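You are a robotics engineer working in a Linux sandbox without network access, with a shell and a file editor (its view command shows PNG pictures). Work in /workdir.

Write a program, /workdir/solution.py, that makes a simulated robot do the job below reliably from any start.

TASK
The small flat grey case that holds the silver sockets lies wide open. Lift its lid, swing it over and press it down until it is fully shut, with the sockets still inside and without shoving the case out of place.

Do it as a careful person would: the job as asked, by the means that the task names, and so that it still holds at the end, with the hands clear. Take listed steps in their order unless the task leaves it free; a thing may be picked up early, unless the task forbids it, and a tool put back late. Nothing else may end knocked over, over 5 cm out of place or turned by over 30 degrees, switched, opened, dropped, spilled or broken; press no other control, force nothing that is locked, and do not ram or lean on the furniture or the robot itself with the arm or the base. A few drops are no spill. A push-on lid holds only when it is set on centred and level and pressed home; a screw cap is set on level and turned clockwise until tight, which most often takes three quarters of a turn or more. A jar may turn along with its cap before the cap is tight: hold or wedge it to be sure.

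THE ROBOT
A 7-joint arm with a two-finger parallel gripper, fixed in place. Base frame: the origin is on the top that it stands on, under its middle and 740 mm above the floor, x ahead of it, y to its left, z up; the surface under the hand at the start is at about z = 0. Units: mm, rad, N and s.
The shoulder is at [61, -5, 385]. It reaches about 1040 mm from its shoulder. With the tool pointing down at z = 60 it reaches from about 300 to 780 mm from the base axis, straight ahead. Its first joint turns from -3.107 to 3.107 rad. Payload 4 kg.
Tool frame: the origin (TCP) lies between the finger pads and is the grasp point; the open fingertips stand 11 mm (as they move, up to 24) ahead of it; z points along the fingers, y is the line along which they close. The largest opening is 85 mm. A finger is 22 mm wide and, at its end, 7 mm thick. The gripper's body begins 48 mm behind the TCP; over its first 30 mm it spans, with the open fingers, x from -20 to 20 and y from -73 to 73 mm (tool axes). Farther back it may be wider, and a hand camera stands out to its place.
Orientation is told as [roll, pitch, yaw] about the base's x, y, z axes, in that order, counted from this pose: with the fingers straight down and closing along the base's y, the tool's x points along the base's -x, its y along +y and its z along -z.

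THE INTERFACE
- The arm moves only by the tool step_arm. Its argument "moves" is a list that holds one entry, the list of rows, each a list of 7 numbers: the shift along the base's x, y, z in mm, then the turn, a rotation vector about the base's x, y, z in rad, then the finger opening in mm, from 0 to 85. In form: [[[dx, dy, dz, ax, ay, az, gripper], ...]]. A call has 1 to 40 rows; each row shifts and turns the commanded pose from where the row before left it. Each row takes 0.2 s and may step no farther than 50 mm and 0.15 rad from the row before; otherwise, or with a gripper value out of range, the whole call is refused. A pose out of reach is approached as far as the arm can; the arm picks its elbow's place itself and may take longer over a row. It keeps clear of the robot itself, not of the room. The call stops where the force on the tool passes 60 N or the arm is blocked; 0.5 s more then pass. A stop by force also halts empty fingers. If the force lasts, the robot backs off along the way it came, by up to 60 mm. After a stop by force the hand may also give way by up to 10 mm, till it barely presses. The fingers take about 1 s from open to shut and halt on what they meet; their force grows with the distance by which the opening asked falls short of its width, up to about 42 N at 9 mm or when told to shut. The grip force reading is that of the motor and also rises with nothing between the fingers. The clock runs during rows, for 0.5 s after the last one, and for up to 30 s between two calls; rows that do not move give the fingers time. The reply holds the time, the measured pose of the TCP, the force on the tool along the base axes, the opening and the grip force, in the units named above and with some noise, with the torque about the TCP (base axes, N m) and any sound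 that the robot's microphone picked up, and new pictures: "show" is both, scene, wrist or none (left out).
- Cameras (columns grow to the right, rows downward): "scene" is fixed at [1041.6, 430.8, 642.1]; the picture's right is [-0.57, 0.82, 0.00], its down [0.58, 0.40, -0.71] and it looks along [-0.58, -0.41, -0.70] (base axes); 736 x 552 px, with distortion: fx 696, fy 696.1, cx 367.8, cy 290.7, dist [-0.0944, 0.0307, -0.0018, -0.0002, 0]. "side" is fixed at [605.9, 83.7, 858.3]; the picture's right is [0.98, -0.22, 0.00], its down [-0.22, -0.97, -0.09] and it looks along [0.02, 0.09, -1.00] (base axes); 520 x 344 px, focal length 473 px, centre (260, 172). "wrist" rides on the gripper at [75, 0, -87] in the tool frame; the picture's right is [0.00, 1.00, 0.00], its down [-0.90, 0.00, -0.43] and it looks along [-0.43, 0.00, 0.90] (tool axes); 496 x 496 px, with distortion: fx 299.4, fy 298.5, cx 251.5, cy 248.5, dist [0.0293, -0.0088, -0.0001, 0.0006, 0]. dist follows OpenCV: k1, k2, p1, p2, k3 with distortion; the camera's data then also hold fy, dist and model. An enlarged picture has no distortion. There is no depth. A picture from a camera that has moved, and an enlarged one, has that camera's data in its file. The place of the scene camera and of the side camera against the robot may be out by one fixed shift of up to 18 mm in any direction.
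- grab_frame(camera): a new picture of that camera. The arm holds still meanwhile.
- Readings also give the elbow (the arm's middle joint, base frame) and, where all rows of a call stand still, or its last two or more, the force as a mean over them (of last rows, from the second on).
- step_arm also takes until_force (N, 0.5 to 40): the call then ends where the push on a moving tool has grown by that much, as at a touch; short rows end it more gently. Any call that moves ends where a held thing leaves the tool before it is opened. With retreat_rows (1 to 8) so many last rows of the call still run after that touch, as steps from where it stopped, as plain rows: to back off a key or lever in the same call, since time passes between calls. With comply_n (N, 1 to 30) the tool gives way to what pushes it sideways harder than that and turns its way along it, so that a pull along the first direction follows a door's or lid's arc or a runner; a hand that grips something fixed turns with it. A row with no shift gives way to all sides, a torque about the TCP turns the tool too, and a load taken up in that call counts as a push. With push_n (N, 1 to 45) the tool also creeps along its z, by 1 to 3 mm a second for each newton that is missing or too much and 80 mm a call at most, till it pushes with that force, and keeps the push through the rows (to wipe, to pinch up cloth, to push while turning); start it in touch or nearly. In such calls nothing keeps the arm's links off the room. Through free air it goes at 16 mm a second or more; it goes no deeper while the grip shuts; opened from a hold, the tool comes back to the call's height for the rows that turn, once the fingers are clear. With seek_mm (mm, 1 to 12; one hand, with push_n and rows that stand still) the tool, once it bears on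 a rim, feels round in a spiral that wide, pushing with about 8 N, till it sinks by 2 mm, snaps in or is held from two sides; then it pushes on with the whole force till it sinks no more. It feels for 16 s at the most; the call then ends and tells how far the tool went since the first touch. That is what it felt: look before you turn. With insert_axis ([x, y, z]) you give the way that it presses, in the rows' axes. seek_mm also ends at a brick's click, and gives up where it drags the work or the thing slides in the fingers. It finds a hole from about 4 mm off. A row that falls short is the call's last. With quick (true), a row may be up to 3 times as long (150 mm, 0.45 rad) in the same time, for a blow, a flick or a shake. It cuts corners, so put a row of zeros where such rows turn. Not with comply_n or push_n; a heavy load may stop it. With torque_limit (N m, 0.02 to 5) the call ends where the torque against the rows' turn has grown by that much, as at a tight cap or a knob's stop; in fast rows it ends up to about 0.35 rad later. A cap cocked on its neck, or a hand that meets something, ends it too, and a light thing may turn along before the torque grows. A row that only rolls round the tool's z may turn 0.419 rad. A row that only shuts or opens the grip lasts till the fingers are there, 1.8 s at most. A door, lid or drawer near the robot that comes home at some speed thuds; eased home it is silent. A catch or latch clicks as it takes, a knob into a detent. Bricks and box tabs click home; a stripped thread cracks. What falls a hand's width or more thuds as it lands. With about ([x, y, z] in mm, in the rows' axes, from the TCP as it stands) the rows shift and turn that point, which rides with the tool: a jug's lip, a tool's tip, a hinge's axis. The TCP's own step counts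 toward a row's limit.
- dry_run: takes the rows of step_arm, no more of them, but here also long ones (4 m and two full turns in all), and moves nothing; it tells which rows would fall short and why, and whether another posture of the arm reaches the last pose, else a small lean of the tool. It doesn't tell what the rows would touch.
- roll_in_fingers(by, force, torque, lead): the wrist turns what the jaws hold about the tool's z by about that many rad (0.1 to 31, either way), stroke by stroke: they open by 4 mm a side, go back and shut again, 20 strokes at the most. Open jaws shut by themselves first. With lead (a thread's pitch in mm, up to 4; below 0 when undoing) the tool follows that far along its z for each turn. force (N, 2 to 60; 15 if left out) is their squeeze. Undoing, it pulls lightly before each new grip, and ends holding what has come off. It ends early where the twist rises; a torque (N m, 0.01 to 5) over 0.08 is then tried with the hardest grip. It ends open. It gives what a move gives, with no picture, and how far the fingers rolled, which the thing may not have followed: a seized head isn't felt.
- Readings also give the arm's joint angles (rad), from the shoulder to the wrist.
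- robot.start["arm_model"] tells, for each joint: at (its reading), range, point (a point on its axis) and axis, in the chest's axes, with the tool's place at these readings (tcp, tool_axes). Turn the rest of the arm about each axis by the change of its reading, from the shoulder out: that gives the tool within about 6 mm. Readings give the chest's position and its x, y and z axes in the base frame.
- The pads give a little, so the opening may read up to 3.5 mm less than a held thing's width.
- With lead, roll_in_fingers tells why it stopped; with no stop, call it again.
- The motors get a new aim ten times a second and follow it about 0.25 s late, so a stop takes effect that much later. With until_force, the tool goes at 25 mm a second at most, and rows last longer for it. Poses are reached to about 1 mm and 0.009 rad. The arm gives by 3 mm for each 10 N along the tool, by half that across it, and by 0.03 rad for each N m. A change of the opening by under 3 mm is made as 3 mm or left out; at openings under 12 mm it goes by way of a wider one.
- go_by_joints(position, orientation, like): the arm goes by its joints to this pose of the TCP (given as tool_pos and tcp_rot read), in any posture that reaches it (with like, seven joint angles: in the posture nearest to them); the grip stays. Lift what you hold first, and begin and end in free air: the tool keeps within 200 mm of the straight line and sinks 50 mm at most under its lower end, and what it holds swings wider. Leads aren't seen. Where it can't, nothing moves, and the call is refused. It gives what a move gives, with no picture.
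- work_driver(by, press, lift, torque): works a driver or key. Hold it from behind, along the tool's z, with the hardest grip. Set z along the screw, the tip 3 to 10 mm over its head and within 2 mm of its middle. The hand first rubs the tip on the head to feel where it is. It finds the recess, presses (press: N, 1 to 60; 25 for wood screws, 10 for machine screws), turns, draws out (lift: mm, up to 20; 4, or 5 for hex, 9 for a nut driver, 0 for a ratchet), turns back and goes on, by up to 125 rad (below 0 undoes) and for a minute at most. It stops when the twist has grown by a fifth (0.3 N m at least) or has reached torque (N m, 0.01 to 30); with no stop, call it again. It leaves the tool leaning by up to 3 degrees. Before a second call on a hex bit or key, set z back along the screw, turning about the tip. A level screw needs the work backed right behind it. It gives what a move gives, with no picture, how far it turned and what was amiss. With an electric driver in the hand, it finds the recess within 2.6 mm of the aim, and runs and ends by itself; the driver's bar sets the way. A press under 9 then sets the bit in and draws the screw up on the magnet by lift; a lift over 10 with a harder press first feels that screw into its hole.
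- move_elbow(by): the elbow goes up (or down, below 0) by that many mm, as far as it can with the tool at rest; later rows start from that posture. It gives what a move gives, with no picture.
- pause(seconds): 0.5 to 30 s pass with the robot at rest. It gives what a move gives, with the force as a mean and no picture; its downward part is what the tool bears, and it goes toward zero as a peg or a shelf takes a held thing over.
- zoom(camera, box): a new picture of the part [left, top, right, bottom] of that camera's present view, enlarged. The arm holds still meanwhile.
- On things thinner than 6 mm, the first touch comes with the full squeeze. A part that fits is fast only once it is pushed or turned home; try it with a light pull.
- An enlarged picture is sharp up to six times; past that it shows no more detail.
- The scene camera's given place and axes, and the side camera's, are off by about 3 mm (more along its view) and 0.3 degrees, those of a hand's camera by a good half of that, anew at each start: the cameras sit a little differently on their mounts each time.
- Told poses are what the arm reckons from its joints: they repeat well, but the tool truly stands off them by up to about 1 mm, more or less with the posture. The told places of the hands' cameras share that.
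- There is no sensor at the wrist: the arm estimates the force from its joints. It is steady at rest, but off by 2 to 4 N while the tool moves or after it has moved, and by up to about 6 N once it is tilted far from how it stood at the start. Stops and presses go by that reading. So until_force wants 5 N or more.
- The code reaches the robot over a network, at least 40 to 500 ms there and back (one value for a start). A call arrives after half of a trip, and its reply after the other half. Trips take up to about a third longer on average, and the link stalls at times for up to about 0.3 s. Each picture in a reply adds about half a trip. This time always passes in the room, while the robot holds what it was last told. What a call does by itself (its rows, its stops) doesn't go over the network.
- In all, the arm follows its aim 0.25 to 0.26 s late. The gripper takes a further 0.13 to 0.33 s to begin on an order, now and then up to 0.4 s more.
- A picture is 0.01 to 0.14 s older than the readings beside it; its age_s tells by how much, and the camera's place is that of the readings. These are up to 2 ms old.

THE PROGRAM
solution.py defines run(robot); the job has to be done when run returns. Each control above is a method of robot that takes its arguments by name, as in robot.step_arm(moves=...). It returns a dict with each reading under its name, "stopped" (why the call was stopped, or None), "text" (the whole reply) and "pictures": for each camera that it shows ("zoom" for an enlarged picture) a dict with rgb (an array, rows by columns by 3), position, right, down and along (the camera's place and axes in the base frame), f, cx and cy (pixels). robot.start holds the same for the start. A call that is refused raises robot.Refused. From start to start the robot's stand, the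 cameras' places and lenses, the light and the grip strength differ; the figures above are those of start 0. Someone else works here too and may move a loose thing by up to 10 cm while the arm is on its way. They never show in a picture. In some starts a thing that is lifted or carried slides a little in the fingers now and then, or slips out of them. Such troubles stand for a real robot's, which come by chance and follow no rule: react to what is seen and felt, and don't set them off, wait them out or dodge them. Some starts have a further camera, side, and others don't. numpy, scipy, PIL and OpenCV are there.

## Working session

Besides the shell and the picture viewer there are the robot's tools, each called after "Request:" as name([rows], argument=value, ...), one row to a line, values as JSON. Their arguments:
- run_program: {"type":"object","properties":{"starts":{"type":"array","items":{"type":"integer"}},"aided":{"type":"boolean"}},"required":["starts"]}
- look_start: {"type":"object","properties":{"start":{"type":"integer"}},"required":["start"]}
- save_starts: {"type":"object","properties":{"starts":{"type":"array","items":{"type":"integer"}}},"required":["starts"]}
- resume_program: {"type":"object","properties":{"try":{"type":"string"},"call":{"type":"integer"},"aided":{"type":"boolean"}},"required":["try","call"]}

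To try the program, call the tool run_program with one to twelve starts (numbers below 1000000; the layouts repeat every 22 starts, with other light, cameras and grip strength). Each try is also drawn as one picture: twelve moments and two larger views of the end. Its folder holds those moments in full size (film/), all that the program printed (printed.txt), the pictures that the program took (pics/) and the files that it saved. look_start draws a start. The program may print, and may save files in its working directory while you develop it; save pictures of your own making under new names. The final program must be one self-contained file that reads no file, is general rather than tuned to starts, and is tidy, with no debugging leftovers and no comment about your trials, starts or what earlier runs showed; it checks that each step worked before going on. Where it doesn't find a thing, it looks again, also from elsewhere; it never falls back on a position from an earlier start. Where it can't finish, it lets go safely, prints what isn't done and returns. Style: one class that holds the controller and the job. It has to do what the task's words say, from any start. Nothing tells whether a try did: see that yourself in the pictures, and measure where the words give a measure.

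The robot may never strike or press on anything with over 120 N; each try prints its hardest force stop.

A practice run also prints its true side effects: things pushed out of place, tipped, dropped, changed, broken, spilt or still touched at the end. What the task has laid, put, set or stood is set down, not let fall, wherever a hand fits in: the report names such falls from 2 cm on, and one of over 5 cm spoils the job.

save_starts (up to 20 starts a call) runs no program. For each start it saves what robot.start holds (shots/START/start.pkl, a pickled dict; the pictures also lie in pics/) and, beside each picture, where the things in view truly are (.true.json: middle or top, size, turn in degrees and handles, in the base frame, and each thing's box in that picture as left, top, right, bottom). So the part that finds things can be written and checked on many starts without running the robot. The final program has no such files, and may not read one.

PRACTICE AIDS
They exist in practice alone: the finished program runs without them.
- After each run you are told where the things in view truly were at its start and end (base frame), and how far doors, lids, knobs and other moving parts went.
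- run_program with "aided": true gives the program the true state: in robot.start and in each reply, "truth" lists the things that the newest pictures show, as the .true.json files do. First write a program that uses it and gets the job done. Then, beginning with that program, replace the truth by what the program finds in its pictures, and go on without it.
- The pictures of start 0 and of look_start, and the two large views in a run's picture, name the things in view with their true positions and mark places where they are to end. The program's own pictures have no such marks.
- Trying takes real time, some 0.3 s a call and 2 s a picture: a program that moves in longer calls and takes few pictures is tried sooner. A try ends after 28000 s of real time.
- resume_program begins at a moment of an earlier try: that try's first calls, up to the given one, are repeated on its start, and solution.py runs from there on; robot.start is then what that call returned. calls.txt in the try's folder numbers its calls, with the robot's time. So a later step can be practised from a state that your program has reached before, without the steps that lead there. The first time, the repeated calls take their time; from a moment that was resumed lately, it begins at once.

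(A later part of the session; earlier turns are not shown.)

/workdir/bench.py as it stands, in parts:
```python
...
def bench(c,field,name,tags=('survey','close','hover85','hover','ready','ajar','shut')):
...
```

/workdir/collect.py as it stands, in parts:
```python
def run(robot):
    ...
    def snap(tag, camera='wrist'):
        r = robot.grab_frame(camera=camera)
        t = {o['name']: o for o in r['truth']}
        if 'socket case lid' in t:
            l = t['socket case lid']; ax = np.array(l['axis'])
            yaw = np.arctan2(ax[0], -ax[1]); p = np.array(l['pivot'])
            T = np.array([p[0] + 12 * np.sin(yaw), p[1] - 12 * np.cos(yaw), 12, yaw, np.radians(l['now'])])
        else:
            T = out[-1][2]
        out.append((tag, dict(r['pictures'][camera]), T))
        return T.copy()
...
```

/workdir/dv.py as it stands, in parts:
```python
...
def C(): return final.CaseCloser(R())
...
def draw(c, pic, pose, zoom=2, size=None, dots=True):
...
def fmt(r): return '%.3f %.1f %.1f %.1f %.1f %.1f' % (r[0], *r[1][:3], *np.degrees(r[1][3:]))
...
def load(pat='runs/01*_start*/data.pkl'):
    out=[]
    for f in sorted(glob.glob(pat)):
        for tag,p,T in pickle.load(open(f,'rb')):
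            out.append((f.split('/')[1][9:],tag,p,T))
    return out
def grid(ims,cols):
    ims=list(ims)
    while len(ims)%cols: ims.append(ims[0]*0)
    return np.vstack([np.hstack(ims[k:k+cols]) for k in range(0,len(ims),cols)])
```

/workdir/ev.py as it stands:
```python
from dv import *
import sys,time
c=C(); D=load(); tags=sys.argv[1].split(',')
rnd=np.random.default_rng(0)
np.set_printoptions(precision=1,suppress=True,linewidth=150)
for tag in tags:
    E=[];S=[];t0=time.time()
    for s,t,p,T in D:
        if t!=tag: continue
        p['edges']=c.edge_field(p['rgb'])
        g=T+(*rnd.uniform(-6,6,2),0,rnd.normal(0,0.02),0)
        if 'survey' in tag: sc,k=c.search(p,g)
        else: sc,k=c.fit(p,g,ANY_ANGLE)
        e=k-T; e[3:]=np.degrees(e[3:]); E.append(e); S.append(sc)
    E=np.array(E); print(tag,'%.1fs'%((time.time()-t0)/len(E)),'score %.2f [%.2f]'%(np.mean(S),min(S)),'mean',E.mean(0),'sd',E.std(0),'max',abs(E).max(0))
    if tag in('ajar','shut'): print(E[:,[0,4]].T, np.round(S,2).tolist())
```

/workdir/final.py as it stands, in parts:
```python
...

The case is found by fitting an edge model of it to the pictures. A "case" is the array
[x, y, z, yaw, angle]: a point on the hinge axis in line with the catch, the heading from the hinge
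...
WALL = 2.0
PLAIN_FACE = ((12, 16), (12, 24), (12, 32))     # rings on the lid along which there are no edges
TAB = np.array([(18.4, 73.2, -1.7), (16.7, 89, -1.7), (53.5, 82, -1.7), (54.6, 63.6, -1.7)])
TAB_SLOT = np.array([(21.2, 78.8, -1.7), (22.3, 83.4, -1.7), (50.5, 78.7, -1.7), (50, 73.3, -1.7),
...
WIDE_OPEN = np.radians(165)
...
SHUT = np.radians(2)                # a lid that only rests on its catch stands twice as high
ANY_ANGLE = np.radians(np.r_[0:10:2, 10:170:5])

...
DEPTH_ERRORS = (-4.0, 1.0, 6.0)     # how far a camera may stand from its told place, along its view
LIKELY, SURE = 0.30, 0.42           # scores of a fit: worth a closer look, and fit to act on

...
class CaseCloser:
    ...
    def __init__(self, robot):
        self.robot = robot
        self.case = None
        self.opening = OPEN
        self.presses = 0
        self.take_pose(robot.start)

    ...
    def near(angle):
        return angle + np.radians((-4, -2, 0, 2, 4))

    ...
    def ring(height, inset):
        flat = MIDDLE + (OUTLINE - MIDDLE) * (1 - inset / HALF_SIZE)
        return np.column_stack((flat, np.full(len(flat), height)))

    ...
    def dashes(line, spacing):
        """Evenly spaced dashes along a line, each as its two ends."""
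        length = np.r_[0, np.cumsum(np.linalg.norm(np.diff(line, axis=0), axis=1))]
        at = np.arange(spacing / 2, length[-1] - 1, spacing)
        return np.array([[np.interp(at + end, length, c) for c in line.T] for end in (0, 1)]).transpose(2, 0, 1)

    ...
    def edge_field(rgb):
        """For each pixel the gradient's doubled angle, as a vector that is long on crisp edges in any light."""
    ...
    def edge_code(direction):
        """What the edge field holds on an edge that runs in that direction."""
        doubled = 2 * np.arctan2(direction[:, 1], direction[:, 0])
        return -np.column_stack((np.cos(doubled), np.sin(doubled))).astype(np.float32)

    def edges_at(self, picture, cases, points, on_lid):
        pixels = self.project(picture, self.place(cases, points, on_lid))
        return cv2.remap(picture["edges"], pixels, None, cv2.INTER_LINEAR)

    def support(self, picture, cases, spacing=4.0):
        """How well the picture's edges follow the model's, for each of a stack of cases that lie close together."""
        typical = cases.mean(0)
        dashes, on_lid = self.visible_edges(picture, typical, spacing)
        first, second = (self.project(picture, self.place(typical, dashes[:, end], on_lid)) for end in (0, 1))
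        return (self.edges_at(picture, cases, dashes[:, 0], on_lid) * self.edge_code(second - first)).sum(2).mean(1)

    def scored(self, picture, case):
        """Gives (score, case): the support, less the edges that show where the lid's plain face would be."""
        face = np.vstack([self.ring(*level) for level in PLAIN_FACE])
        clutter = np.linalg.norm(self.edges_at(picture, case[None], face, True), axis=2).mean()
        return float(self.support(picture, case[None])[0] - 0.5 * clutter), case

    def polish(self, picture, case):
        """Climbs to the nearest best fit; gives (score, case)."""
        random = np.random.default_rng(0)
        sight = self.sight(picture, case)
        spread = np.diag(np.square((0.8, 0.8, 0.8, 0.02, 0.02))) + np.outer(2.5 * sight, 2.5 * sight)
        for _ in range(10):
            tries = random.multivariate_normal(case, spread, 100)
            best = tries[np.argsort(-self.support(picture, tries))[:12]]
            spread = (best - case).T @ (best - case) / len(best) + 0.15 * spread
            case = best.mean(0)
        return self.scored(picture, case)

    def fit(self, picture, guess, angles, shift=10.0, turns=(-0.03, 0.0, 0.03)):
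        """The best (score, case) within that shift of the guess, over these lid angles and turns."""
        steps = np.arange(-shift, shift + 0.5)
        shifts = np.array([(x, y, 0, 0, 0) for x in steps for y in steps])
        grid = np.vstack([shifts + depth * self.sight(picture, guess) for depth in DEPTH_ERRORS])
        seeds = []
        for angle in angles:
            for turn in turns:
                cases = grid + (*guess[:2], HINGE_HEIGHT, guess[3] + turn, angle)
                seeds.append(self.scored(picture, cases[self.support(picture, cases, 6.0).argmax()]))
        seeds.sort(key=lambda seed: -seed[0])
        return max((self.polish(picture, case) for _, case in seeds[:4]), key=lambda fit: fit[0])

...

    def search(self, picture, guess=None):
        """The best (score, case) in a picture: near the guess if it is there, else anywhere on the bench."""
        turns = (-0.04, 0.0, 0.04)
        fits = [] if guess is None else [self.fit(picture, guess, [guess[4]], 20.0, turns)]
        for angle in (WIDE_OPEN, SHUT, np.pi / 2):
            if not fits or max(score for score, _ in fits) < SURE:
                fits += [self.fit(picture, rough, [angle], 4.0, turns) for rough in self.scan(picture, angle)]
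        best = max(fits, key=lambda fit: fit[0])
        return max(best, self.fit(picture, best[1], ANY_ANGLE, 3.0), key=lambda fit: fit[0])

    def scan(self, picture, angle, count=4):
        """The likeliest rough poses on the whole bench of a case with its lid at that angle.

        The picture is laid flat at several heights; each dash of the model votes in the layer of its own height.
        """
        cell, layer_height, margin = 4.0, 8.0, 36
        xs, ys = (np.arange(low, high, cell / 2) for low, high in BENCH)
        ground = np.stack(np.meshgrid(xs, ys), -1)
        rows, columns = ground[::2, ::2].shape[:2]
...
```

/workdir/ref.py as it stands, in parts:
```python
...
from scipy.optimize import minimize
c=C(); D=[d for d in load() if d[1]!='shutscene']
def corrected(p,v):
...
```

```bash
cd /workdir && python3 - <<'EOF'
s = open('final.py').read()
def rep(a, b):
    global s
    assert s.count(a) == 1, a
    s = s.replace(a, b)
a=s.index('    def search(self'); b=s.index('    def scan(self')
s=s[:a]+'''    def search(self, picture, guess=None):
        """The best (score, case) in a picture: near the guess if it is there, else anywhere on the bench."""
        fits = [] if guess is None else [self.fit(picture, guess, [guess[4]], 20.0)]
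        for angle in (WIDE_OPEN, SHUT, np.pi / 2):
            if not fits or max(score for score, _ in fits) < SURE:
                fits += [self.fit(picture, rough, [angle], 4.0) for rough in self.scan(picture, angle)]
        best = max(fits, key=lambda fit: fit[0])
        return max(best, self.fit(picture, best[1], ANY_ANGLE, 5.0, turns=(0.0,)), key=lambda fit: fit[0])

'''+s[b:]
open('final.py','w').write(s)
EOF
cat > ev2.py <<'EOF'
from dv import *
import sys,time,json
c=C(); part=int(sys.argv[1])
for s in range(part,40,2):
    st=pickle.load(open(f'shots/{s}/start.pkl','rb')); x=None
    for f in glob.glob(f'shots/{s}/pics/*.true.json'):
        j=json.load(open(f)); j=j if isinstance(j,list) else j.get('things',j)
        for o in j:
            if o['name']=='socket case lid': x=o['pivot'][0]
    line='%2d x=%s '%(s,x)
    for cam,p in st['pictures'].items():
        p['edges']=c.edge_field(p['rgb']); t0=time.time(); sc,k=c.search(p)
        ok=np.hypot(k[0]-x,k[1]-150)<30 and abs(k[3])<0.2
        line+='| %s %s %.2f a%3.0f %2.0fs '%(cam[:2],'OK ' if ok else '-- ',sc,np.degrees(k[4]),time.time()-t0)
    print(line,flush=True)
EOF
export OMP_NUM_THREADS=1 OPENBLAS_NUM_THREADS=1; (python3 ev2.py 0 > o/1.txt & python3 ev2.py 1 > o/2.txt; wait); cat o/1.txt o/2.txt | sort -n
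```

```text
 0 x=757.0 | sc OK  0.42 a168  2s | wr OK  0.49 a158  2s | si OK  0.46 a171  2s 
 1 x=657.0 | sc OK  0.47 a165  2s | wr --  0.41 a 39  4s | si OK  0.40 a149  4s 
 2 x=707.0 | sc OK  0.44 a161  2s | wr --  0.35 a 80  5s | si OK  0.43 a158  2s 
 3 x=757.0 | sc OK  0.44 a164  2s | wr OK  0.51 a157  2s | si OK  0.48 a157  2s 
 4 x=657.0 | sc OK  0.50 a164  2s | wr --  0.40 a 33  4s | si OK  0.47 a157  2s 
 5 x=707.0 | sc OK  0.44 a165  2s | wr --  0.35 a 24  5s | si OK  0.46 a165  2s 
 6 x=757.0 | sc OK  0.47 a162  2s | wr --  0.34 a 89  5s | si OK  0.43 a169  2s 
 7 x=657.0 | sc OK  0.49 a167  2s | wr --  0.34 a  5  5s | si OK  0.50 a170  2s 
 8 x=707.0 | sc OK  0.49 a165  2s | wr OK  0.44 a158  2s | si OK  0.44 a160  2s 
 9 x=757.0 | sc OK  0.53 a166  2s | wr OK  0.42 a165  2s | si OK  0.44 a157  2s 
10 x=657.0 | sc OK  0.49 a164  5s | wr --  0.40 a 89  5s | si OK  0.47 a176  2s 
11 x=707.0 | sc OK  0.51 a166  2s | wr OK  0.47 a159  2s | si OK  0.53 a146  2s 
12 x=757.0 | sc OK  0.39 a163  4s | wr --  0.32 a 91  5s | si --  0.66 a -9  3s 
13 x=657.0 | sc OK  0.50 a165  2s | wr --  0.44 a 25  4s | si OK  0.49 a159  2s 
14 x=707.0 | sc OK  0.54 a165  2s | wr --  0.34 a 89  5s | si OK  0.48 a160  2s 
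15 x=757.0 | sc OK  0.46 a167  2s | wr OK  0.42 a158  5s | si OK  0.50 a170  2s 
16 x=657.0 | sc OK  0.45 a161  2s | wr --  0.26 a 89  5s | si OK  0.41 a180  5s 
17 x=707.0 | sc OK  0.42 a166  2s | wr OK  0.41 a165  5s | si OK  0.48 a167  2s 
18 x=707.0 | sc OK  0.49 a168  2s | wr OK  0.37 a145  4s | si OK  0.44 a157  2s 
19 x=707.0 | sc OK  0.41 a168  5s | wr --  0.37 a 89  5s | si OK  0.50 a165  2s 
20 x=707.0 | sc OK  0.49 a168  2s | wr --  0.42 a 32  5s | si OK  0.39 a151  5s 
21 x=707.0 | sc OK  0.43 a168  2s | wr --  0.36 a 88  4s | si OK  0.45 a167  2s 
22 x=757.0 | sc OK  0.43 a161  2s | wr OK  0.35 a166  6s | si OK  0.44 a171  2s 
23 x=657.0 | sc OK  0.43 a164  2s | wr OK  0.50 a159  2s | si OK  0.40 a148  4s 
24 x=707.0 | sc OK  0.47 a165  2s | wr --  0.35 a 88  5s | si OK  0.46 a151  2s 
25 x=757.0 | sc OK  0.45 a156  2s | wr --  0.45 a 17  3s | si OK  0.45 a177  2s 
26 x=657.0 | sc OK  0.51 a167  2s | wr OK  0.41 a166  5s | si OK  0.50 a167  2s 
27 x=707.0 | sc OK  0.44 a161  2s | wr --  0.32 a 89  5s | si --  0.45 a122  2s 
28 x=757.0 | sc OK  0.49 a168  2s | wr --  0.39 a 24  6s | si OK  0.48 a162  2s 
29 x=657.0 | sc OK  0.50 a169  2s | wr --  0.35 a 90  5s | si OK  0.50 a167  2s 
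30 x=707.0 | sc OK  0.35 a166  6s | wr OK  0.52 a165  2s | si OK  0.47 a157  2s 
31 x=757.0 | sc OK  0.42 a164  5s | wr --  0.37 a 87  5s | si OK  0.49 a162  2s 
32 x=657.0 | sc OK  0.52 a168  2s | wr --  0.37 a 76  5s | si OK  0.49 a161  2s 
33 x=707.0 | sc OK  0.45 a166  2s | wr OK  0.42 a165  2s | si OK  0.45 a148  2s 
34 x=757.0 | sc OK  0.46 a164  2s | wr --  0.32 a 89  5s | si --  0.42 a120  5s 
35 x=657.0 | sc OK  0.48 a165  2s | wr --  0.37 a 88  5s | si OK  0.47 a167  2s 
36 x=707.0 | sc OK  0.46 a165  2s | wr OK  0.42 a163  2s | si OK  0.43 a142  2s 
37 x=757.0 | sc OK  0.50 a168  2s | wr OK  0.52 a164  2s | si OK  0.47 a161  2s 
38 x=657.0 | sc OK  0.43 a159  5s | wr OK  0.50 a162  2s | si OK  0.42 a163  2s 
39 x=707.0 | sc OK  0.49 a167  2s | wr --  0.23 a 89  6s | si OK  0.42 a147  5s 
```

```bash
cd /workdir && python3 - <<'EOF'
from dv import *
c=C(); ims=[]
for s,cam in [(12,'side'),(27,'side'),(34,'side'),(25,'wrist'),(13,'wrist'),(10,'wrist'),(20,'wrist'),(7,'wrist')]:
    p=pickle.load(open(f'shots/{s}/start.pkl','rb'))['pictures'][cam]; p['edges']=c.edge_field(p['rgb'])
    r=c.search(p); print(s,cam,fmt(r))
    ims.append(draw(c,p,r[1],2,(380,380)))
cv2.imwrite('o/a.png',grid(ims,4))
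EOF
```

```text
12 side 0.656 579.0 709.5 -21.1 8.8 -8.9
27 side 0.452 544.7 -162.0 15.1 -88.6 122.0
34 side 0.419 418.5 -180.3 -1.7 -90.7 119.9
25 wrist 0.452 908.6 205.1 -12.4 -64.0 16.6
13 wrist 0.437 804.8 -169.4 -11.7 -90.9 25.2
10 wrist 0.399 727.9 -66.8 -11.0 114.7 88.5
20 wrist 0.422 866.2 143.6 7.1 -65.1 32.4
7 wrist 0.335 942.7 -166.4 -11.0 89.5 4.8
```

View /workdir/o/a.png

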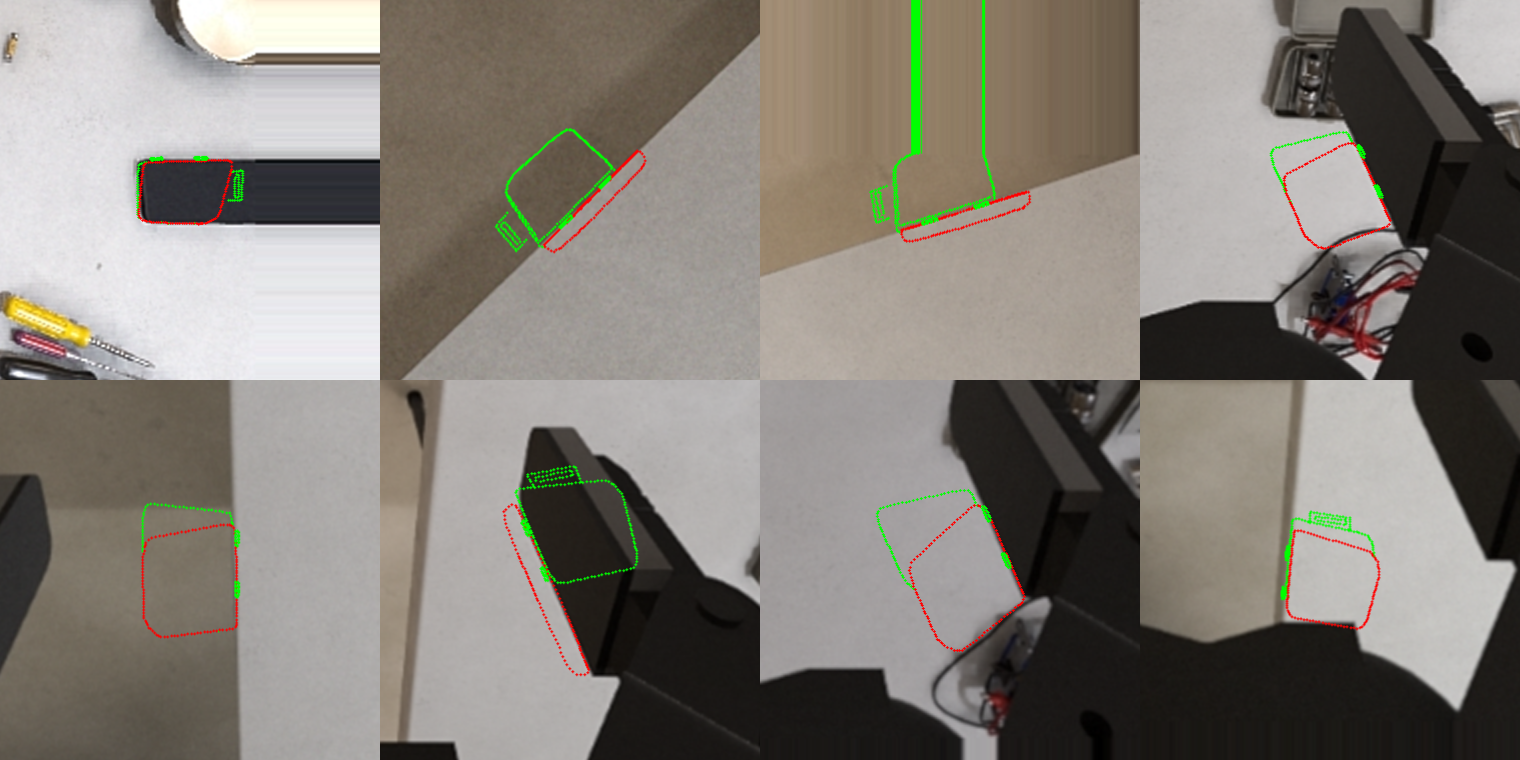

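```bash
cd /workdir && python3 - <<'EOF'
s = open('final.py').read()
def rep(a, b):
    global s
    assert s.count(a) == 1, a
    s = s.replace(a, b)
rep('''        return (self.edges_at(picture, cases, dashes[:, 0], on_lid) * self.edge_code(second - first)).sum(2).mean(1)
''','''        matches = (self.edges_at(picture, cases, dashes[:, 0], on_lid) * self.edge_code(second - first)).sum(2)
        return np.tanh(2.0 * matches).mean(1)
''')
rep('''        for angle in (WIDE_OPEN, SHUT, np.pi / 2):
            if not fits or max(score for score, _ in fits) < SURE:
''','''        for angle in (WIDE_OPEN, SHUT, np.pi / 2) if self.lid_touched else (WIDE_OPEN,):
            if not fits or max(score for score, _ in fits) < SURE:
''')
rep('''        return max(best, self.fit(picture, best[1], ANY_ANGLE, 5.0, turns=(0.0,)), key=lambda fit: fit[0])
''','''        if self.lid_touched:
            best = max(best, self.fit(picture, best[1], ANY_ANGLE, 5.0, turns=(0.0,)), key=lambda fit: fit[0])
        return best
''')
rep("        self.presses = 0\n","        self.lid_touched = False\n        self.presses = 0\n")
rep("LIKELY, SURE = 0.30, 0.42 ","LIKELY, SURE = 0.40, 0.52 ")
open('final.py','w').write(s)
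EOF
sed -i "s/^c=C(); D=load()/c=C(); c.lid_touched=True; D=load()/" ev.py
sed -i "s/line+='| %s %s %.2f a%3.0f %2.0fs '.*/line+='|%s %s %.2f '%(cam[:2],'OK' if ok else '--',sc)/" ev2.py
export OMP_NUM_THREADS=1 OPENBLAS_NUM_THREADS=1; (python3 ev.py survey,close,hover85,hover > o/1.txt & python3 ev.py ready,mid,ajar,shut,shutsurvey > o/2.txt; wait); cat o/1.txt o/2.txt;  (python3 ev2.py 0 > o/1.txt & python3 ev2.py 1 > o/2.txt; wait); cat o/1.txt o/2.txt | sort -n | paste - -
```

```text
survey 2.4s score 0.53 [0.49] mean [-0.9 -2.3  0.  -0.1 -1.5] sd [2.7 2.7 3.6 0.4 4.1] max [5.2 7.7 5.8 0.8 6.9]
close 2.4s score 0.59 [0.57] mean [ 0.  -0.1 -1.  -0.3 -3.6] sd [1.3 1.1 2.4 0.2 4.2] max [2.8 2.  6.7 1.  8.7]
hover85 2.1s score 0.60 [0.57] mean [ 1.1 -0.5 -0.6 -0.4 -0.7] sd [1.6 1.4 2.1 0.2 0.4] max [3.7 3.9 6.2 1.  1.2]
hover 2.1s score 0.60 [0.58] mean [ 0.5 -0.6 -0.4 -0.2 -1. ] sd [1.6 1.6 1.9 0.1 0.3] max [2.8 4.5 5.3 0.4 1.5]
ready 2.2s score 0.52 [0.49] mean [-0.3 -0.7 -0.3 -0.3 -0.7] sd [1.5 1.5 1.9 0.4 0.2] max [2.8 4.1 5.5 1.2 1. ]
mid 2.4s score 0.54 [0.52] mean [ 0.7 -1.2  0.2 -0.3 -0.2] sd [1.8 1.3 1.7 0.4 0.3] max [3.7 3.9 4.4 1.2 0.8]
ajar 2.3s score 0.54 [0.50] mean [ 1.5 -0.9 -0.4 -0.5 -0.1] sd [1.7 1.5 2.  0.3 0.2] max [4.4 4.3 5.9 1.4 0.5]
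[[ 4.4  0.4  3.6 -0.   1.5  1.2  2.1  3.6  2.7 -0.3 -0.6 -0.1]
 [ 0.2 -0.5 -0.   0.2 -0.2 -0.   0.  -0.3 -0.2 -0.  -0.3 -0.1]] [0.52, 0.56, 0.56, 0.53, 0.58, 0.55, 0.54, 0.5, 0.55, 0.54, 0.53, 0.51]
shut 2.1s score 0.53 [0.50] mean [ 2.  -1.4 -0.5 -0.5  0.1] sd [1.5 1.5 1.7 0.3 0.3] max [4.6 4.1 4.6 1.2 0.5]
[[ 3.7  1.3  4.1  1.   1.   2.3  2.9  4.6  2.6  0.6  0.1 -0.3]
 [-0.   0.   0.2  0.1 -0.4  0.3  0.4  0.2 -0.3  0.5  0.1 -0.1]] [0.5, 0.56, 0.56, 0.51, 0.57, 0.55, 0.55, 0.5, 0.57, 0.51, 0.5, 0.53]
shutsurvey 5.8s score 0.47 [0.42] mean [ 2.9 -0.  -3.4 -0.2 21.6] sd [ 4.1  1.9  4.9  1.  43.1] max [  9.    3.8  14.9   3.  117.4]
 0 x=757.0 |sc OK 0.48 |wr OK 0.52 |si OK 0.50 	 1 x=657.0 |sc OK 0.49 |wr OK 0.43 |si OK 0.44 
 2 x=707.0 |sc OK 0.43 |wr OK 0.34 |si OK 0.46 	 3 x=757.0 |sc OK 0.49 |wr OK 0.54 |si OK 0.50 
 4 x=657.0 |sc OK 0.55 |wr OK 0.39 |si OK 0.49 	 5 x=707.0 |sc OK 0.49 |wr -- 0.13 |si OK 0.48 
 6 x=757.0 |sc OK 0.46 |wr -- 0.10 |si OK 0.45 	 7 x=657.0 |sc OK 0.53 |wr -- 0.34 |si OK 0.50 
 8 x=707.0 |sc OK 0.53 |wr OK 0.43 |si OK 0.46 	 9 x=757.0 |sc OK 0.55 |wr OK 0.45 |si OK 0.48 
10 x=657.0 |sc OK 0.53 |wr -- 0.32 |si OK 0.51 	11 x=707.0 |sc OK 0.54 |wr OK 0.52 |si OK 0.52 
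12 x=757.0 |sc OK 0.45 |wr OK 0.33 |si OK 0.42 	13 x=657.0 |sc OK 0.54 |wr OK 0.26 |si OK 0.50 
14 x=707.0 |sc OK 0.57 |wr -- 0.12 |si OK 0.51 	15 x=757.0 |sc OK 0.46 |wr OK 0.43 |si OK 0.53 
16 x=657.0 |sc OK 0.47 |wr -- 0.17 |si OK 0.44 	17 x=707.0 |sc OK 0.46 |wr OK 0.45 |si OK 0.51 
18 x=707.0 |sc OK 0.51 |wr OK 0.36 |si OK 0.49 	19 x=707.0 |sc OK 0.45 |wr -- 0.31 |si OK 0.49 
20 x=707.0 |sc OK 0.51 |wr -- 0.30 |si OK 0.36 	21 x=707.0 |sc OK 0.47 |wr -- 0.09 |si OK 0.49 
22 x=757.0 |sc OK 0.45 |wr OK 0.39 |si OK 0.46 	23 x=657.0 |sc OK 0.47 |wr OK 0.54 |si OK 0.42 
24 x=707.0 |sc OK 0.51 |wr OK 0.37 |si OK 0.45 	25 x=757.0 |sc OK 0.44 |wr -- 0.29 |si OK 0.48 
26 x=657.0 |sc OK 0.56 |wr OK 0.44 |si OK 0.51 	27 x=707.0 |sc OK 0.46 |wr -- 0.12 |si OK 0.40 
28 x=757.0 |sc OK 0.53 |wr -- 0.22 |si OK 0.52 	29 x=657.0 |sc OK 0.54 |wr -- 0.19 |si OK 0.50 
30 x=707.0 |sc OK 0.38 |wr OK 0.54 |si OK 0.46 	31 x=757.0 |sc OK 0.41 |wr -- 0.17 |si OK 0.49 
32 x=657.0 |sc OK 0.56 |wr -- 0.09 |si OK 0.53 	33 x=707.0 |sc OK 0.50 |wr OK 0.45 |si OK 0.48 
34 x=757.0 |sc OK 0.47 |wr OK 0.24 |si OK 0.44 	35 x=657.0 |sc OK 0.48 |wr OK 0.25 |si OK 0.52 
36 x=707.0 |sc OK 0.49 |wr OK 0.47 |si OK 0.49 	37 x=757.0 |sc OK 0.54 |wr OK 0.59 |si OK 0.46 
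38 x=657.0 |sc OK 0.46 |wr OK 0.53 |si OK 0.49 	39 x=707.0 |sc OK 0.54 |wr OK 0.19 |si OK 0.44 
```

```bash
cd /workdir && cat > ev3.py <<'EOF'
from dv import *
import sys,time
c=C(); c.lid_touched=True; D=load(); tags=sys.argv[1].split(',')
rnd=np.random.default_rng(0)
for tag in tags:
    W=[];O=[]
    for s,t,p,T in D:
        if t!=tag: continue
        p['edges']=c.edge_field(p['rgb'])
        for r in (13,18,26,40,70):
            a=rnd.uniform(0,6.28); g=T+(r*np.cos(a),r*np.sin(a),0,rnd.normal(0,0.05),0)
            if tag in('ajar','shut'): sc,k=c.fit(p,g,ANY_ANGLE,turns=(0.,))
            else: sc,k=c.fit(p,g,c.near(T[4]))
            e=np.linalg.norm((k-T)[:2])
            (W if e>6 or abs(k[4]-T[4])>0.2 else O).append((round(float(sc),2),round(e),round(np.degrees(k[4]-T[4]))))
    print(tag,'wrong',sorted(W)[::-1][:8],'right',len(O),sorted(O)[:3],flush=True)
EOF
export OMP_NUM_THREADS=1 OPENBLAS_NUM_THREADS=1; (python3 ev3.py close,hover,ready,mid > o/1.txt & python3 ev3.py ajar,shut > o/2.txt; wait); cat o/1.txt o/2.txt
```

```text
close wrong [(0.45, 8, 4), (0.41, 9, 5), (0.4, 8, 4), (0.33, 13, -7), (0.33, 10, -2), (0.29, 16, 1), (0.29, 15, -6), (0.26, 16, -1)] right 18 [(0.19, 4, 6), (0.3, 6, 3), (0.41, 6, -3)]
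hover wrong [(0.47, 13, 5), (0.47, 13, 2), (0.45, 8, 1), (0.41, 13, 4), (0.4, 13, -2), (0.4, 10, -1), (0.4, 9, -1), (0.39, 13, 5)] right 16 [(0.38, 5, -1), (0.39, 6, -4), (0.4, 5, 0)]
ready wrong [(0.39, 12, 1), (0.39, 12, 1), (0.38, 11, 1), (0.37, 14, 2), (0.31, 30, 1), (0.31, 14, 6), (0.31, 14, 5), (0.3, 8, -1)] right 12 [(0.48, 0, 0), (0.49, 2, -1), (0.5, 1, -1)]
mid wrong [(0.3, 9, 0), (0.27, 10, 0), (0.26, 10, 0), (0.25, 9, 0), (0.2, 24, 3), (0.2, 24, 3), (0.2, 24, 1), (0.2, 21, 3)] right 18 [(0.15, 5, 6), (0.16, 3, 2), (0.25, 6, 5)]
ajar wrong [(0.46, 10, -3), (0.43, 8, -3), (0.43, 7, 0), (0.37, 15, -6), (0.34, 12, 2), (0.33, 15, -1), (0.33, 13, 3), (0.33, 6, 5)] right 17 [(0.32, 5, -4), (0.37, 4, -6), (0.37, 4, 3)]
shut wrong [(0.42, 15, -5), (0.41, 7, -4), (0.36, 8, 5), (0.31, 9, 5), (0.3, 27, 90), (0.29, 4, 155), (0.28, 22, 69), (0.28, 10, 8)] right 15 [(0.28, 4, 5), (0.33, 5, -1), (0.34, 6, -1)]
```

```bash
cd /workdir && python3 - <<'EOF'
from dv import *
c=C(); D=load()
face = np.vstack([c.ring(*l) for l in PLAIN_FACE])
for h in (12,5):
  face[:,2]=h
  for tag in ['survey','close','hover','ready','mid','ajar','shutsurvey','shutscene']:
    v=[]
    for s,t,p,T in D:
        if t==tag:
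            p['edges']=c.edge_field(p['rgb']); v.append([np.linalg.norm(c.edges_at(p,T[None],face,l),axis=2).mean() for l in (False,True)])
    v=np.array(v); print(h,tag,'tray %.2f..%.2f lid %.2f..%.2f'%(v[:,0].min(),v[:,0].max(),v[:,1].min(),v[:,1].max()))
EOF
```

```text
12 survey tray 0.50..0.64 lid 0.07..0.16
12 close tray 0.41..0.62 lid 0.06..0.20
12 hover tray 0.48..0.67 lid 0.11..0.27
12 ready tray 0.34..0.66 lid 0.21..0.40
12 mid tray 0.48..0.59 lid 0.23..0.97
12 ajar tray 0.13..0.25 lid 0.13..0.23
12 shutsurvey tray 0.14..0.26 lid 0.14..0.26
12 shutscene tray 0.16..0.30 lid 0.16..0.30
5 survey tray 0.52..0.63 lid 0.07..0.18
5 close tray 0.50..0.62 lid 0.05..0.17
5 hover tray 0.44..0.63 lid 0.10..0.21
5 ready tray 0.50..0.65 lid 0.18..0.37
5 mid tray 0.50..0.62 lid 0.21..0.67
5 ajar tray 0.14..0.23 lid 0.13..0.26
5 shutsurvey tray 0.14..0.28 lid 0.14..0.28
5 shutscene tray 0.13..0.33 lid 0.13..0.33
```

```bash
cd /workdir && python3 - <<'EOF'
s = open('final.py').read()
def rep(a, b):
    global s
    assert s.count(a) == 1, a
    s = s.replace(a, b)
def span(a, b, new):
    global s
    i=s.index(a); j=s.index(b); assert i<j
    s=s[:i]+new+s[j:]
rep("PLAIN_FACE = ((12, 16), (12, 24), (12, 32))     # rings on the lid along which there are no edges\n",
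    "CORE = ((7, 16), (7, 24), (7, 32))  # rings that run over the lid's plain face, or over the tray's sockets\n")
span('    def scored(self', '    def polish(self', '''    def scored(self, picture, case):
        """Gives (score, case): the support, less what is amiss if the lid is not plain or an open tray is."""
        core = np.vstack([self.ring(*level) for level in CORE])
        lid, tray = (np.linalg.norm(self.edges_at(picture, case[None], core, on_lid), axis=2).mean()
                     for on_lid in (True, False))
        amiss = 0.5 * lid + (max(0.45 - tray, 0.0) if case[4] > np.pi / 2 else 0.0)
        return float(self.support(picture, case[None])[0] - amiss), case

''')
rep("shift=10.0, turns=(-0.03, 0.0, 0.03)):", "shift=20.0, turns=(-0.035, 0.0, 0.035)):")
rep("[self.fit(picture, guess, [guess[4]], 20.0)]", "[self.fit(picture, guess, [guess[4]])]")
rep("return angle + np.radians((-4, -2, 0, 2, 4))", "return angle + np.radians((-6, -3, 0, 3, 6))")
rep("LIKELY, SURE = 0.40, 0.52 ","LIKELY, SURE = 0.30, 0.42 ")
open('final.py','w').write(s)
EOF
cat > ev4.py <<'EOF'
from dv import *
import sys,time
D=load(); part=int(sys.argv[1]); rnd=np.random.default_rng(part)
for s in sorted({d[0] for d in D})[part::2]:
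    P={t:(p,T) for q,t,p,T in D if q==s}
    c=C()
    for p,T in P.values(): p['edges']=c.edge_field(p['rgb'])
    line=s+' '; t0=time.time()
    def show(t,r):
        global line
        e=r[1]-P[t][1]; line+='|%s %.2f %+.0f %+.0f %+.1f'%(t[:2],r[0],e[0],e[1],np.degrees(e[4])); return r[1].copy()
    k=show('survey',c.search(P['survey'][0],P['survey'][1]+(*rnd.normal(0,10,2),0,0,0)))
    k=show('close',c.search(P['close'][0],k))
    for t,a in (('hover',None),('ready',None),('mid',125),('ajar',3),('shut',0)):
        if a is not None: k[4]=np.radians(a)
        k=show(t,c.fit(P[t][0],k,c.near(k[4])))
    c.lid_touched=True
    k[4]=WIDE_OPEN; show('shutsurvey',c.search(P['shutsurvey'][0],k))
    r=c.search(P['shutscene'][0]); show('shutscene',r)
    line+=' || neg'
    for t,a in (('ready',125),('hover',125),('hover',0),('close',0),('shut',165),('mid',3)):
        k=P[t][1].copy(); k[4]=np.radians(a); line+=' %.2f'%c.fit(P[t][0],k,c.near(k[4]))[0]
    print(line,'%.0fs'%(time.time()-t0),flush=True)
EOF
export OMP_NUM_THREADS=1 OPENBLAS_NUM_THREADS=1; (python3 ev4.py 0 > o/1.txt & python3 ev4.py 1 > o/2.txt; wait); cat o/1.txt o/2.txt
```

```text
17 |su 0.53 +1 -1 +2.0|cl 0.58 +0 -1 -0.4|ho 0.59 +3 -2 -1.3|re 0.53 +2 -2 -0.9|mi 0.49 +4 -3 +0.1|aj 0.53 +4 -2 +0.2|sh 0.52 +4 -3 -0.0|sh 0.46 +3 -2 +0.7|sh 0.47 -1 -11 +84.5 || neg 0.23 0.32 0.27 0.38 0.06 0.21 29s
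22 |su 0.53 +3 +2 +3.3|cl 0.60 +3 +1 +0.9|ho 0.59 +3 +1 -0.6|re 0.55 +0 +1 -0.6|mi 0.50 +4 -0 +0.5|aj 0.57 +4 +1 -0.0|sh 0.56 +4 +1 +0.2|sh 0.50 +5 +2 +1.0|sh 0.28 -416 +334 +159.5 || neg 0.29 0.30 0.39 0.37 0.07 0.18 30s
24 |su 0.52 -5 -6 -2.9|cl 0.60 -0 +1 -8.4|ho 0.58 +2 -0 -0.3|re 0.53 -1 +0 -0.6|mi 0.50 +2 -0 +0.3|aj 0.60 +1 -0 -0.2|sh 0.58 +1 -1 -0.4|sh 0.47 +2 -0 +0.2|sh 0.67 -187 +567 +0.9 || neg 0.22 0.26 0.28 0.35 0.04 0.18 27s
26 |su 0.55 -5 -5 -4.0|cl 0.61 +1 +1 -8.5|ho 0.60 +1 +0 -0.9|re 0.53 +0 +0 -0.5|mi 0.52 +0 +0 -0.2|aj 0.55 +2 +0 -0.0|sh 0.55 +3 -0 +0.4|sh 0.48 +3 +0 +0.1|sh 0.51 -3 +1 +5.5 || neg 0.26 0.32 0.43 0.38 0.09 0.22 24s
28 |su 0.53 +2 -3 +5.3|cl 0.59 -1 -2 -0.6|ho 0.59 +2 -5 -0.9|re 0.53 +1 -4 -0.8|mi 0.53 +1 -4 -0.3|aj 0.58 +3 -4 -0.2|sh 0.58 +3 -4 -0.3|sh 0.51 -4 +2 +17.1|sh 0.52 -3 +1 +6.1 || neg 0.27 0.29 0.23 0.36 0.04 0.20 27s
30 |su 0.51 -0 -1 +2.7|cl 0.58 -1 -1 -0.1|ho 0.58 -2 -1 -1.3|re 0.51 -3 -1 -1.0|mi 0.52 -1 -2 -0.1|aj 0.52 -1 -2 -0.3|sh 0.53 +0 -1 +0.1|sh 0.45 +2 -1 +0.5|sh 0.58 +2 -5 +1.9 || neg 0.30 0.30 0.41 0.34 0.02 0.22 26s
19 |su 0.52 -4 -8 -2.4|cl 0.60 -0 -0 -0.8|ho 0.58 -0 -1 -0.9|re 0.50 -1 -1 -0.7|mi 0.48 +0 -1 -0.3|aj 0.57 +0 -0 -0.4|sh 0.58 -0 -2 -0.7|sh 0.45 +1 -1 -0.3|sh 0.46 +12 +3 +7.6 || neg 0.23 0.24 0.27 0.35 -0.03 0.21 26s
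23 |su 0.53 -0 -2 +2.7|cl 0.56 -1 -2 -0.3|ho 0.58 -1 -2 -1.5|re 0.52 -2 -2 -0.9|mi 0.52 -1 -2 -0.2|aj 0.53 -0 -2 +0.2|sh 0.50 +1 -3 +0.2|sh 0.48 -6 +0 +14.6|sh 0.45 +4 +6 +5.9 || neg 0.30 0.31 0.40 0.37 0.15 0.20 30s
25 |su 0.54 -0 +2 +2.6|cl 0.61 -0 +2 -0.6|ho 0.59 +0 +2 -1.1|re 0.52 +0 +2 -0.5|mi 0.52 +1 +1 -0.0|aj 0.55 +1 +2 -0.0|sh 0.56 +2 +1 +0.3|sh 0.48 +1 +1 +0.3|sh 0.52 -5 -1 +6.0 || neg 0.26 0.30 0.38 0.35 0.00 0.21 26s
27 |su 0.49 -4 -6 -4.2|cl 0.56 +2 +0 -8.2|ho 0.53 +3 -0 -0.8|re 0.51 +2 -1 -0.7|mi 0.48 +3 -0 +0.1|aj 0.52 +4 -0 -0.3|sh 0.47 +4 -1 +0.1|sh 0.43 +4 +0 -0.4|sh 0.51 +0 +2 +5.2 || neg 0.27 0.28 0.37 0.35 0.11 0.19 27s
29 |su 0.50 -1 -1 +3.0|cl 0.55 -1 -0 -0.4|ho 0.56 -2 +0 -1.2|re 0.52 -1 -0 -0.6|mi 0.49 -1 -1 +0.1|aj 0.55 -0 -1 -0.1|sh 0.52 +1 -1 +0.4|sh 0.47 +0 -1 +0.6|sh 0.54 -12 +16 +0.9 || neg 0.29 0.31 0.40 0.34 0.07 0.24 28s
31 |su 0.54 +1 -1 +2.1|cl 0.58 +0 -1 -0.4|ho 0.56 -1 -1 -1.3|re 0.46 -1 -2 -0.6|mi 0.53 -1 -2 -0.8|aj 0.51 -0 -1 -0.1|sh 0.55 -0 -2 -0.2|sh 0.50 +2 -1 +69.4|sh 0.38 -122 -323 +5.7 || neg 0.26 0.30 0.39 0.34 0.01 0.21 27s
```

```bash
cd /workdir && python3 - <<'EOF'
s = open('final.py').read()
def rep(a, b):
    global s
    assert s.count(a) == 1, a
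    s = s.replace(a, b)
def span(a, b, new):
    global s
    i=s.index(a); j=s.index(b); assert i<j
    s=s[:i]+new+s[j:]
span('    def scored(self', '    def polish(self', '''    def scored(self, picture, case):
        """Gives (score, case): the support, less what is amiss with the textures.

        The lid's face is plain. The glinting sockets show if the lid is open, and only then.
        """
        core = np.vstack([self.ring(*level) for level in CORE])
        lid, tray = (np.linalg.norm(self.edges_at(picture, case[None], core, on_lid), axis=2).mean()
                     for on_lid in (True, False))
        amiss = 0.25 * lid + max(0.45 - tray if case[4] > np.pi / 2 else 1.5 * (tray - 0.3), 0.0)
        return float(self.support(picture, case[None])[0] - amiss), case

''')
span('    def search(self', '    def scan(self', '''    def search(self, picture, guess=None):
        """The best (score, case) in a picture: near the guess if it is there, else anywhere on the bench."""
        def best():
            return max(fits, key=lambda fit: fit[0])

        at_rest = (WIDE_OPEN, SHUT) if self.lid_touched else (WIDE_OPEN,)
        fits = [] if guess is None else [self.fit(picture, guess, at_rest)]
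        for angle in at_rest:
            if not fits or best()[0] < SURE:
                fits += [self.fit(picture, rough, [angle], 4.0) for rough in self.scan(picture, angle)]
        if self.lid_touched and best()[0] < SURE:
            fits.append(self.fit(picture, self.case, PART_WAY, turns=(0.0,)))
        return best()

''')
rep("ANY_ANGLE = np.radians(np.r_[0:10:2, 10:170:5])", "PART_WAY = np.radians(np.arange(10, 160, 5))")
rep("LIKELY, SURE = 0.30, 0.42 ","LIKELY, SURE = 0.30, 0.44 ")
open('final.py','w').write(s)
EOF
sed -i 's/    c.lid_touched=True$/    c.lid_touched=True; c.case=k/' ev4.py
export OMP_NUM_THREADS=1 OPENBLAS_NUM_THREADS=1; (python3 ev4.py 0 > o/1.txt & python3 ev4.py 1 > o/2.txt; wait); cat o/1.txt o/2.txt
```

```text
17 |su 0.56 +1 -1 +2.0|cl 0.60 +0 -1 -0.4|ho 0.64 +3 -2 -1.2|re 0.58 +2 -2 -0.9|mi 0.58 +4 -3 +0.1|aj 0.58 +4 -2 +0.2|sh 0.57 +4 -3 -0.1|sh 0.52 +3 -2 +0.8|sh 0.52 -2 -8 -0.0 || neg 0.40 0.41 0.16 0.12 0.11 0.22 23s
22 |su 0.55 -3 -4 -3.9|cl 0.61 +3 +1 +0.9|ho 0.63 +3 +1 -0.7|re 0.61 +0 +1 -0.6|mi 0.58 +4 -0 +0.5|aj 0.61 +4 +1 -0.1|sh 0.61 +4 +1 +0.2|sh 0.54 +5 +2 +0.7|sh 0.49 +6 +8 +19.0 || neg 0.37 0.38 0.09 0.13 0.12 0.03 26s
24 |su 0.55 -5 -6 -2.9|cl 0.61 -0 +0 +1.3|ho 0.61 +2 -0 -0.3|re 0.59 -1 +0 -0.6|mi 0.59 +1 -0 +0.2|aj 0.63 +1 -0 -0.2|sh 0.61 +1 -1 -0.4|sh 0.52 +8 +0 -3.2|sh 0.55 -5 -1 +4.6 || neg 0.31 0.37 0.02 0.11 0.10 0.04 21s
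26 |su 0.57 -5 -5 -4.0|cl 0.64 +1 +1 +0.3|ho 0.64 +1 +0 -0.9|re 0.60 +0 +0 -0.5|mi 0.59 +0 +0 -0.2|aj 0.60 +2 +0 -0.0|sh 0.60 +3 -0 +0.5|sh 0.53 +3 +0 +0.1|sh 0.57 -3 +1 +5.5 || neg 0.36 0.42 0.24 0.12 0.13 0.05 19s
28 |su 0.56 +2 -3 +5.3|cl 0.61 -1 -2 -0.5|ho 0.62 +2 -5 -0.9|re 0.59 +1 -4 -0.8|mi 0.61 +1 -4 -0.2|aj 0.61 +3 -4 -0.2|sh 0.62 +3 -4 -0.3|sh 0.55 -4 +1 +15.6|sh 0.49 -6 +2 +2.7 || neg 0.34 0.38 0.09 0.15 0.08 0.09 18s
30 |su 0.55 -0 -1 +2.7|cl 0.61 -1 -1 -0.1|ho 0.63 -2 -1 -1.3|re 0.58 -3 -1 -1.0|mi 0.60 -1 -2 -0.1|aj 0.58 -1 -2 -0.3|sh 0.57 +0 -1 +0.1|sh 0.52 +5 -1 -0.7|sh 0.65 +2 -5 +1.9 || neg 0.38 0.39 0.17 0.21 0.07 0.04 18s
19 |su 0.55 -4 -8 -2.4|cl 0.61 -0 -0 -0.7|ho 0.62 -0 -1 -0.9|re 0.57 -1 -1 -0.7|mi 0.57 -0 -1 -0.3|aj 0.61 +0 -0 -0.5|sh 0.61 -0 -2 -0.6|sh 0.54 +7 -3 -7.0|sh 0.54 +13 +3 +7.8 || neg 0.32 0.36 0.06 0.06 0.04 0.15 23s
23 |su 0.56 -0 -2 +2.7|cl 0.59 -1 -2 -0.2|ho 0.62 -1 -2 -1.5|re 0.58 -2 -2 -0.9|mi 0.61 -1 -2 -0.2|aj 0.58 -0 -2 +0.2|sh 0.57 +1 -3 +0.2|sh 0.53 +2 -3 +0.7|sh 0.47 -20 -1 +7.6 || neg 0.38 0.40 0.10 0.19 0.11 0.04 22s
25 |su 0.56 -0 +2 +2.6|cl 0.63 -0 +2 -0.6|ho 0.63 +0 +2 -1.1|re 0.58 -1 +2 -0.6|mi 0.59 +1 +1 +0.1|aj 0.60 +1 +2 +0.0|sh 0.61 +2 +1 +0.3|sh 0.53 +1 +1 -0.0|sh 0.58 -5 -1 +6.0 || neg 0.36 0.41 0.12 0.13 0.07 0.14 23s
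27 |su 0.54 -4 -6 -4.2|cl 0.60 +2 -0 +0.1|ho 0.60 +3 -0 -0.8|re 0.59 +2 -1 -0.7|mi 0.59 +3 -0 +0.1|aj 0.58 +4 -0 -0.3|sh 0.56 +3 -1 -0.4|sh 0.49 +4 +0 -0.4|sh 0.57 +0 +2 +5.2 || neg 0.35 0.38 0.14 0.08 0.17 0.10 22s
29 |su 0.54 -1 -1 +3.0|cl 0.60 -1 -0 -0.4|ho 0.61 -2 +0 -1.2|re 0.59 -1 -0 -0.5|mi 0.58 -1 -1 +0.1|aj 0.60 -0 -1 +0.0|sh 0.58 +1 -1 +0.5|sh 0.52 +0 -1 +0.6|sh 0.60 -12 +16 +0.9 || neg 0.38 0.41 0.06 0.16 0.12 0.07 19s
31 |su 0.57 +1 -1 +2.1|cl 0.61 +0 -1 -0.4|ho 0.62 -1 -1 -1.3|re 0.55 -1 -2 -0.6|mi 0.62 -1 -2 -0.8|aj 0.57 -0 -1 -0.1|sh 0.60 -0 -2 -0.1|sh 0.54 +2 -1 +0.8|sh 0.41 -122 -323 +5.7 || neg 0.35 0.39 0.14 0.17 0.07 0.06 21s
```

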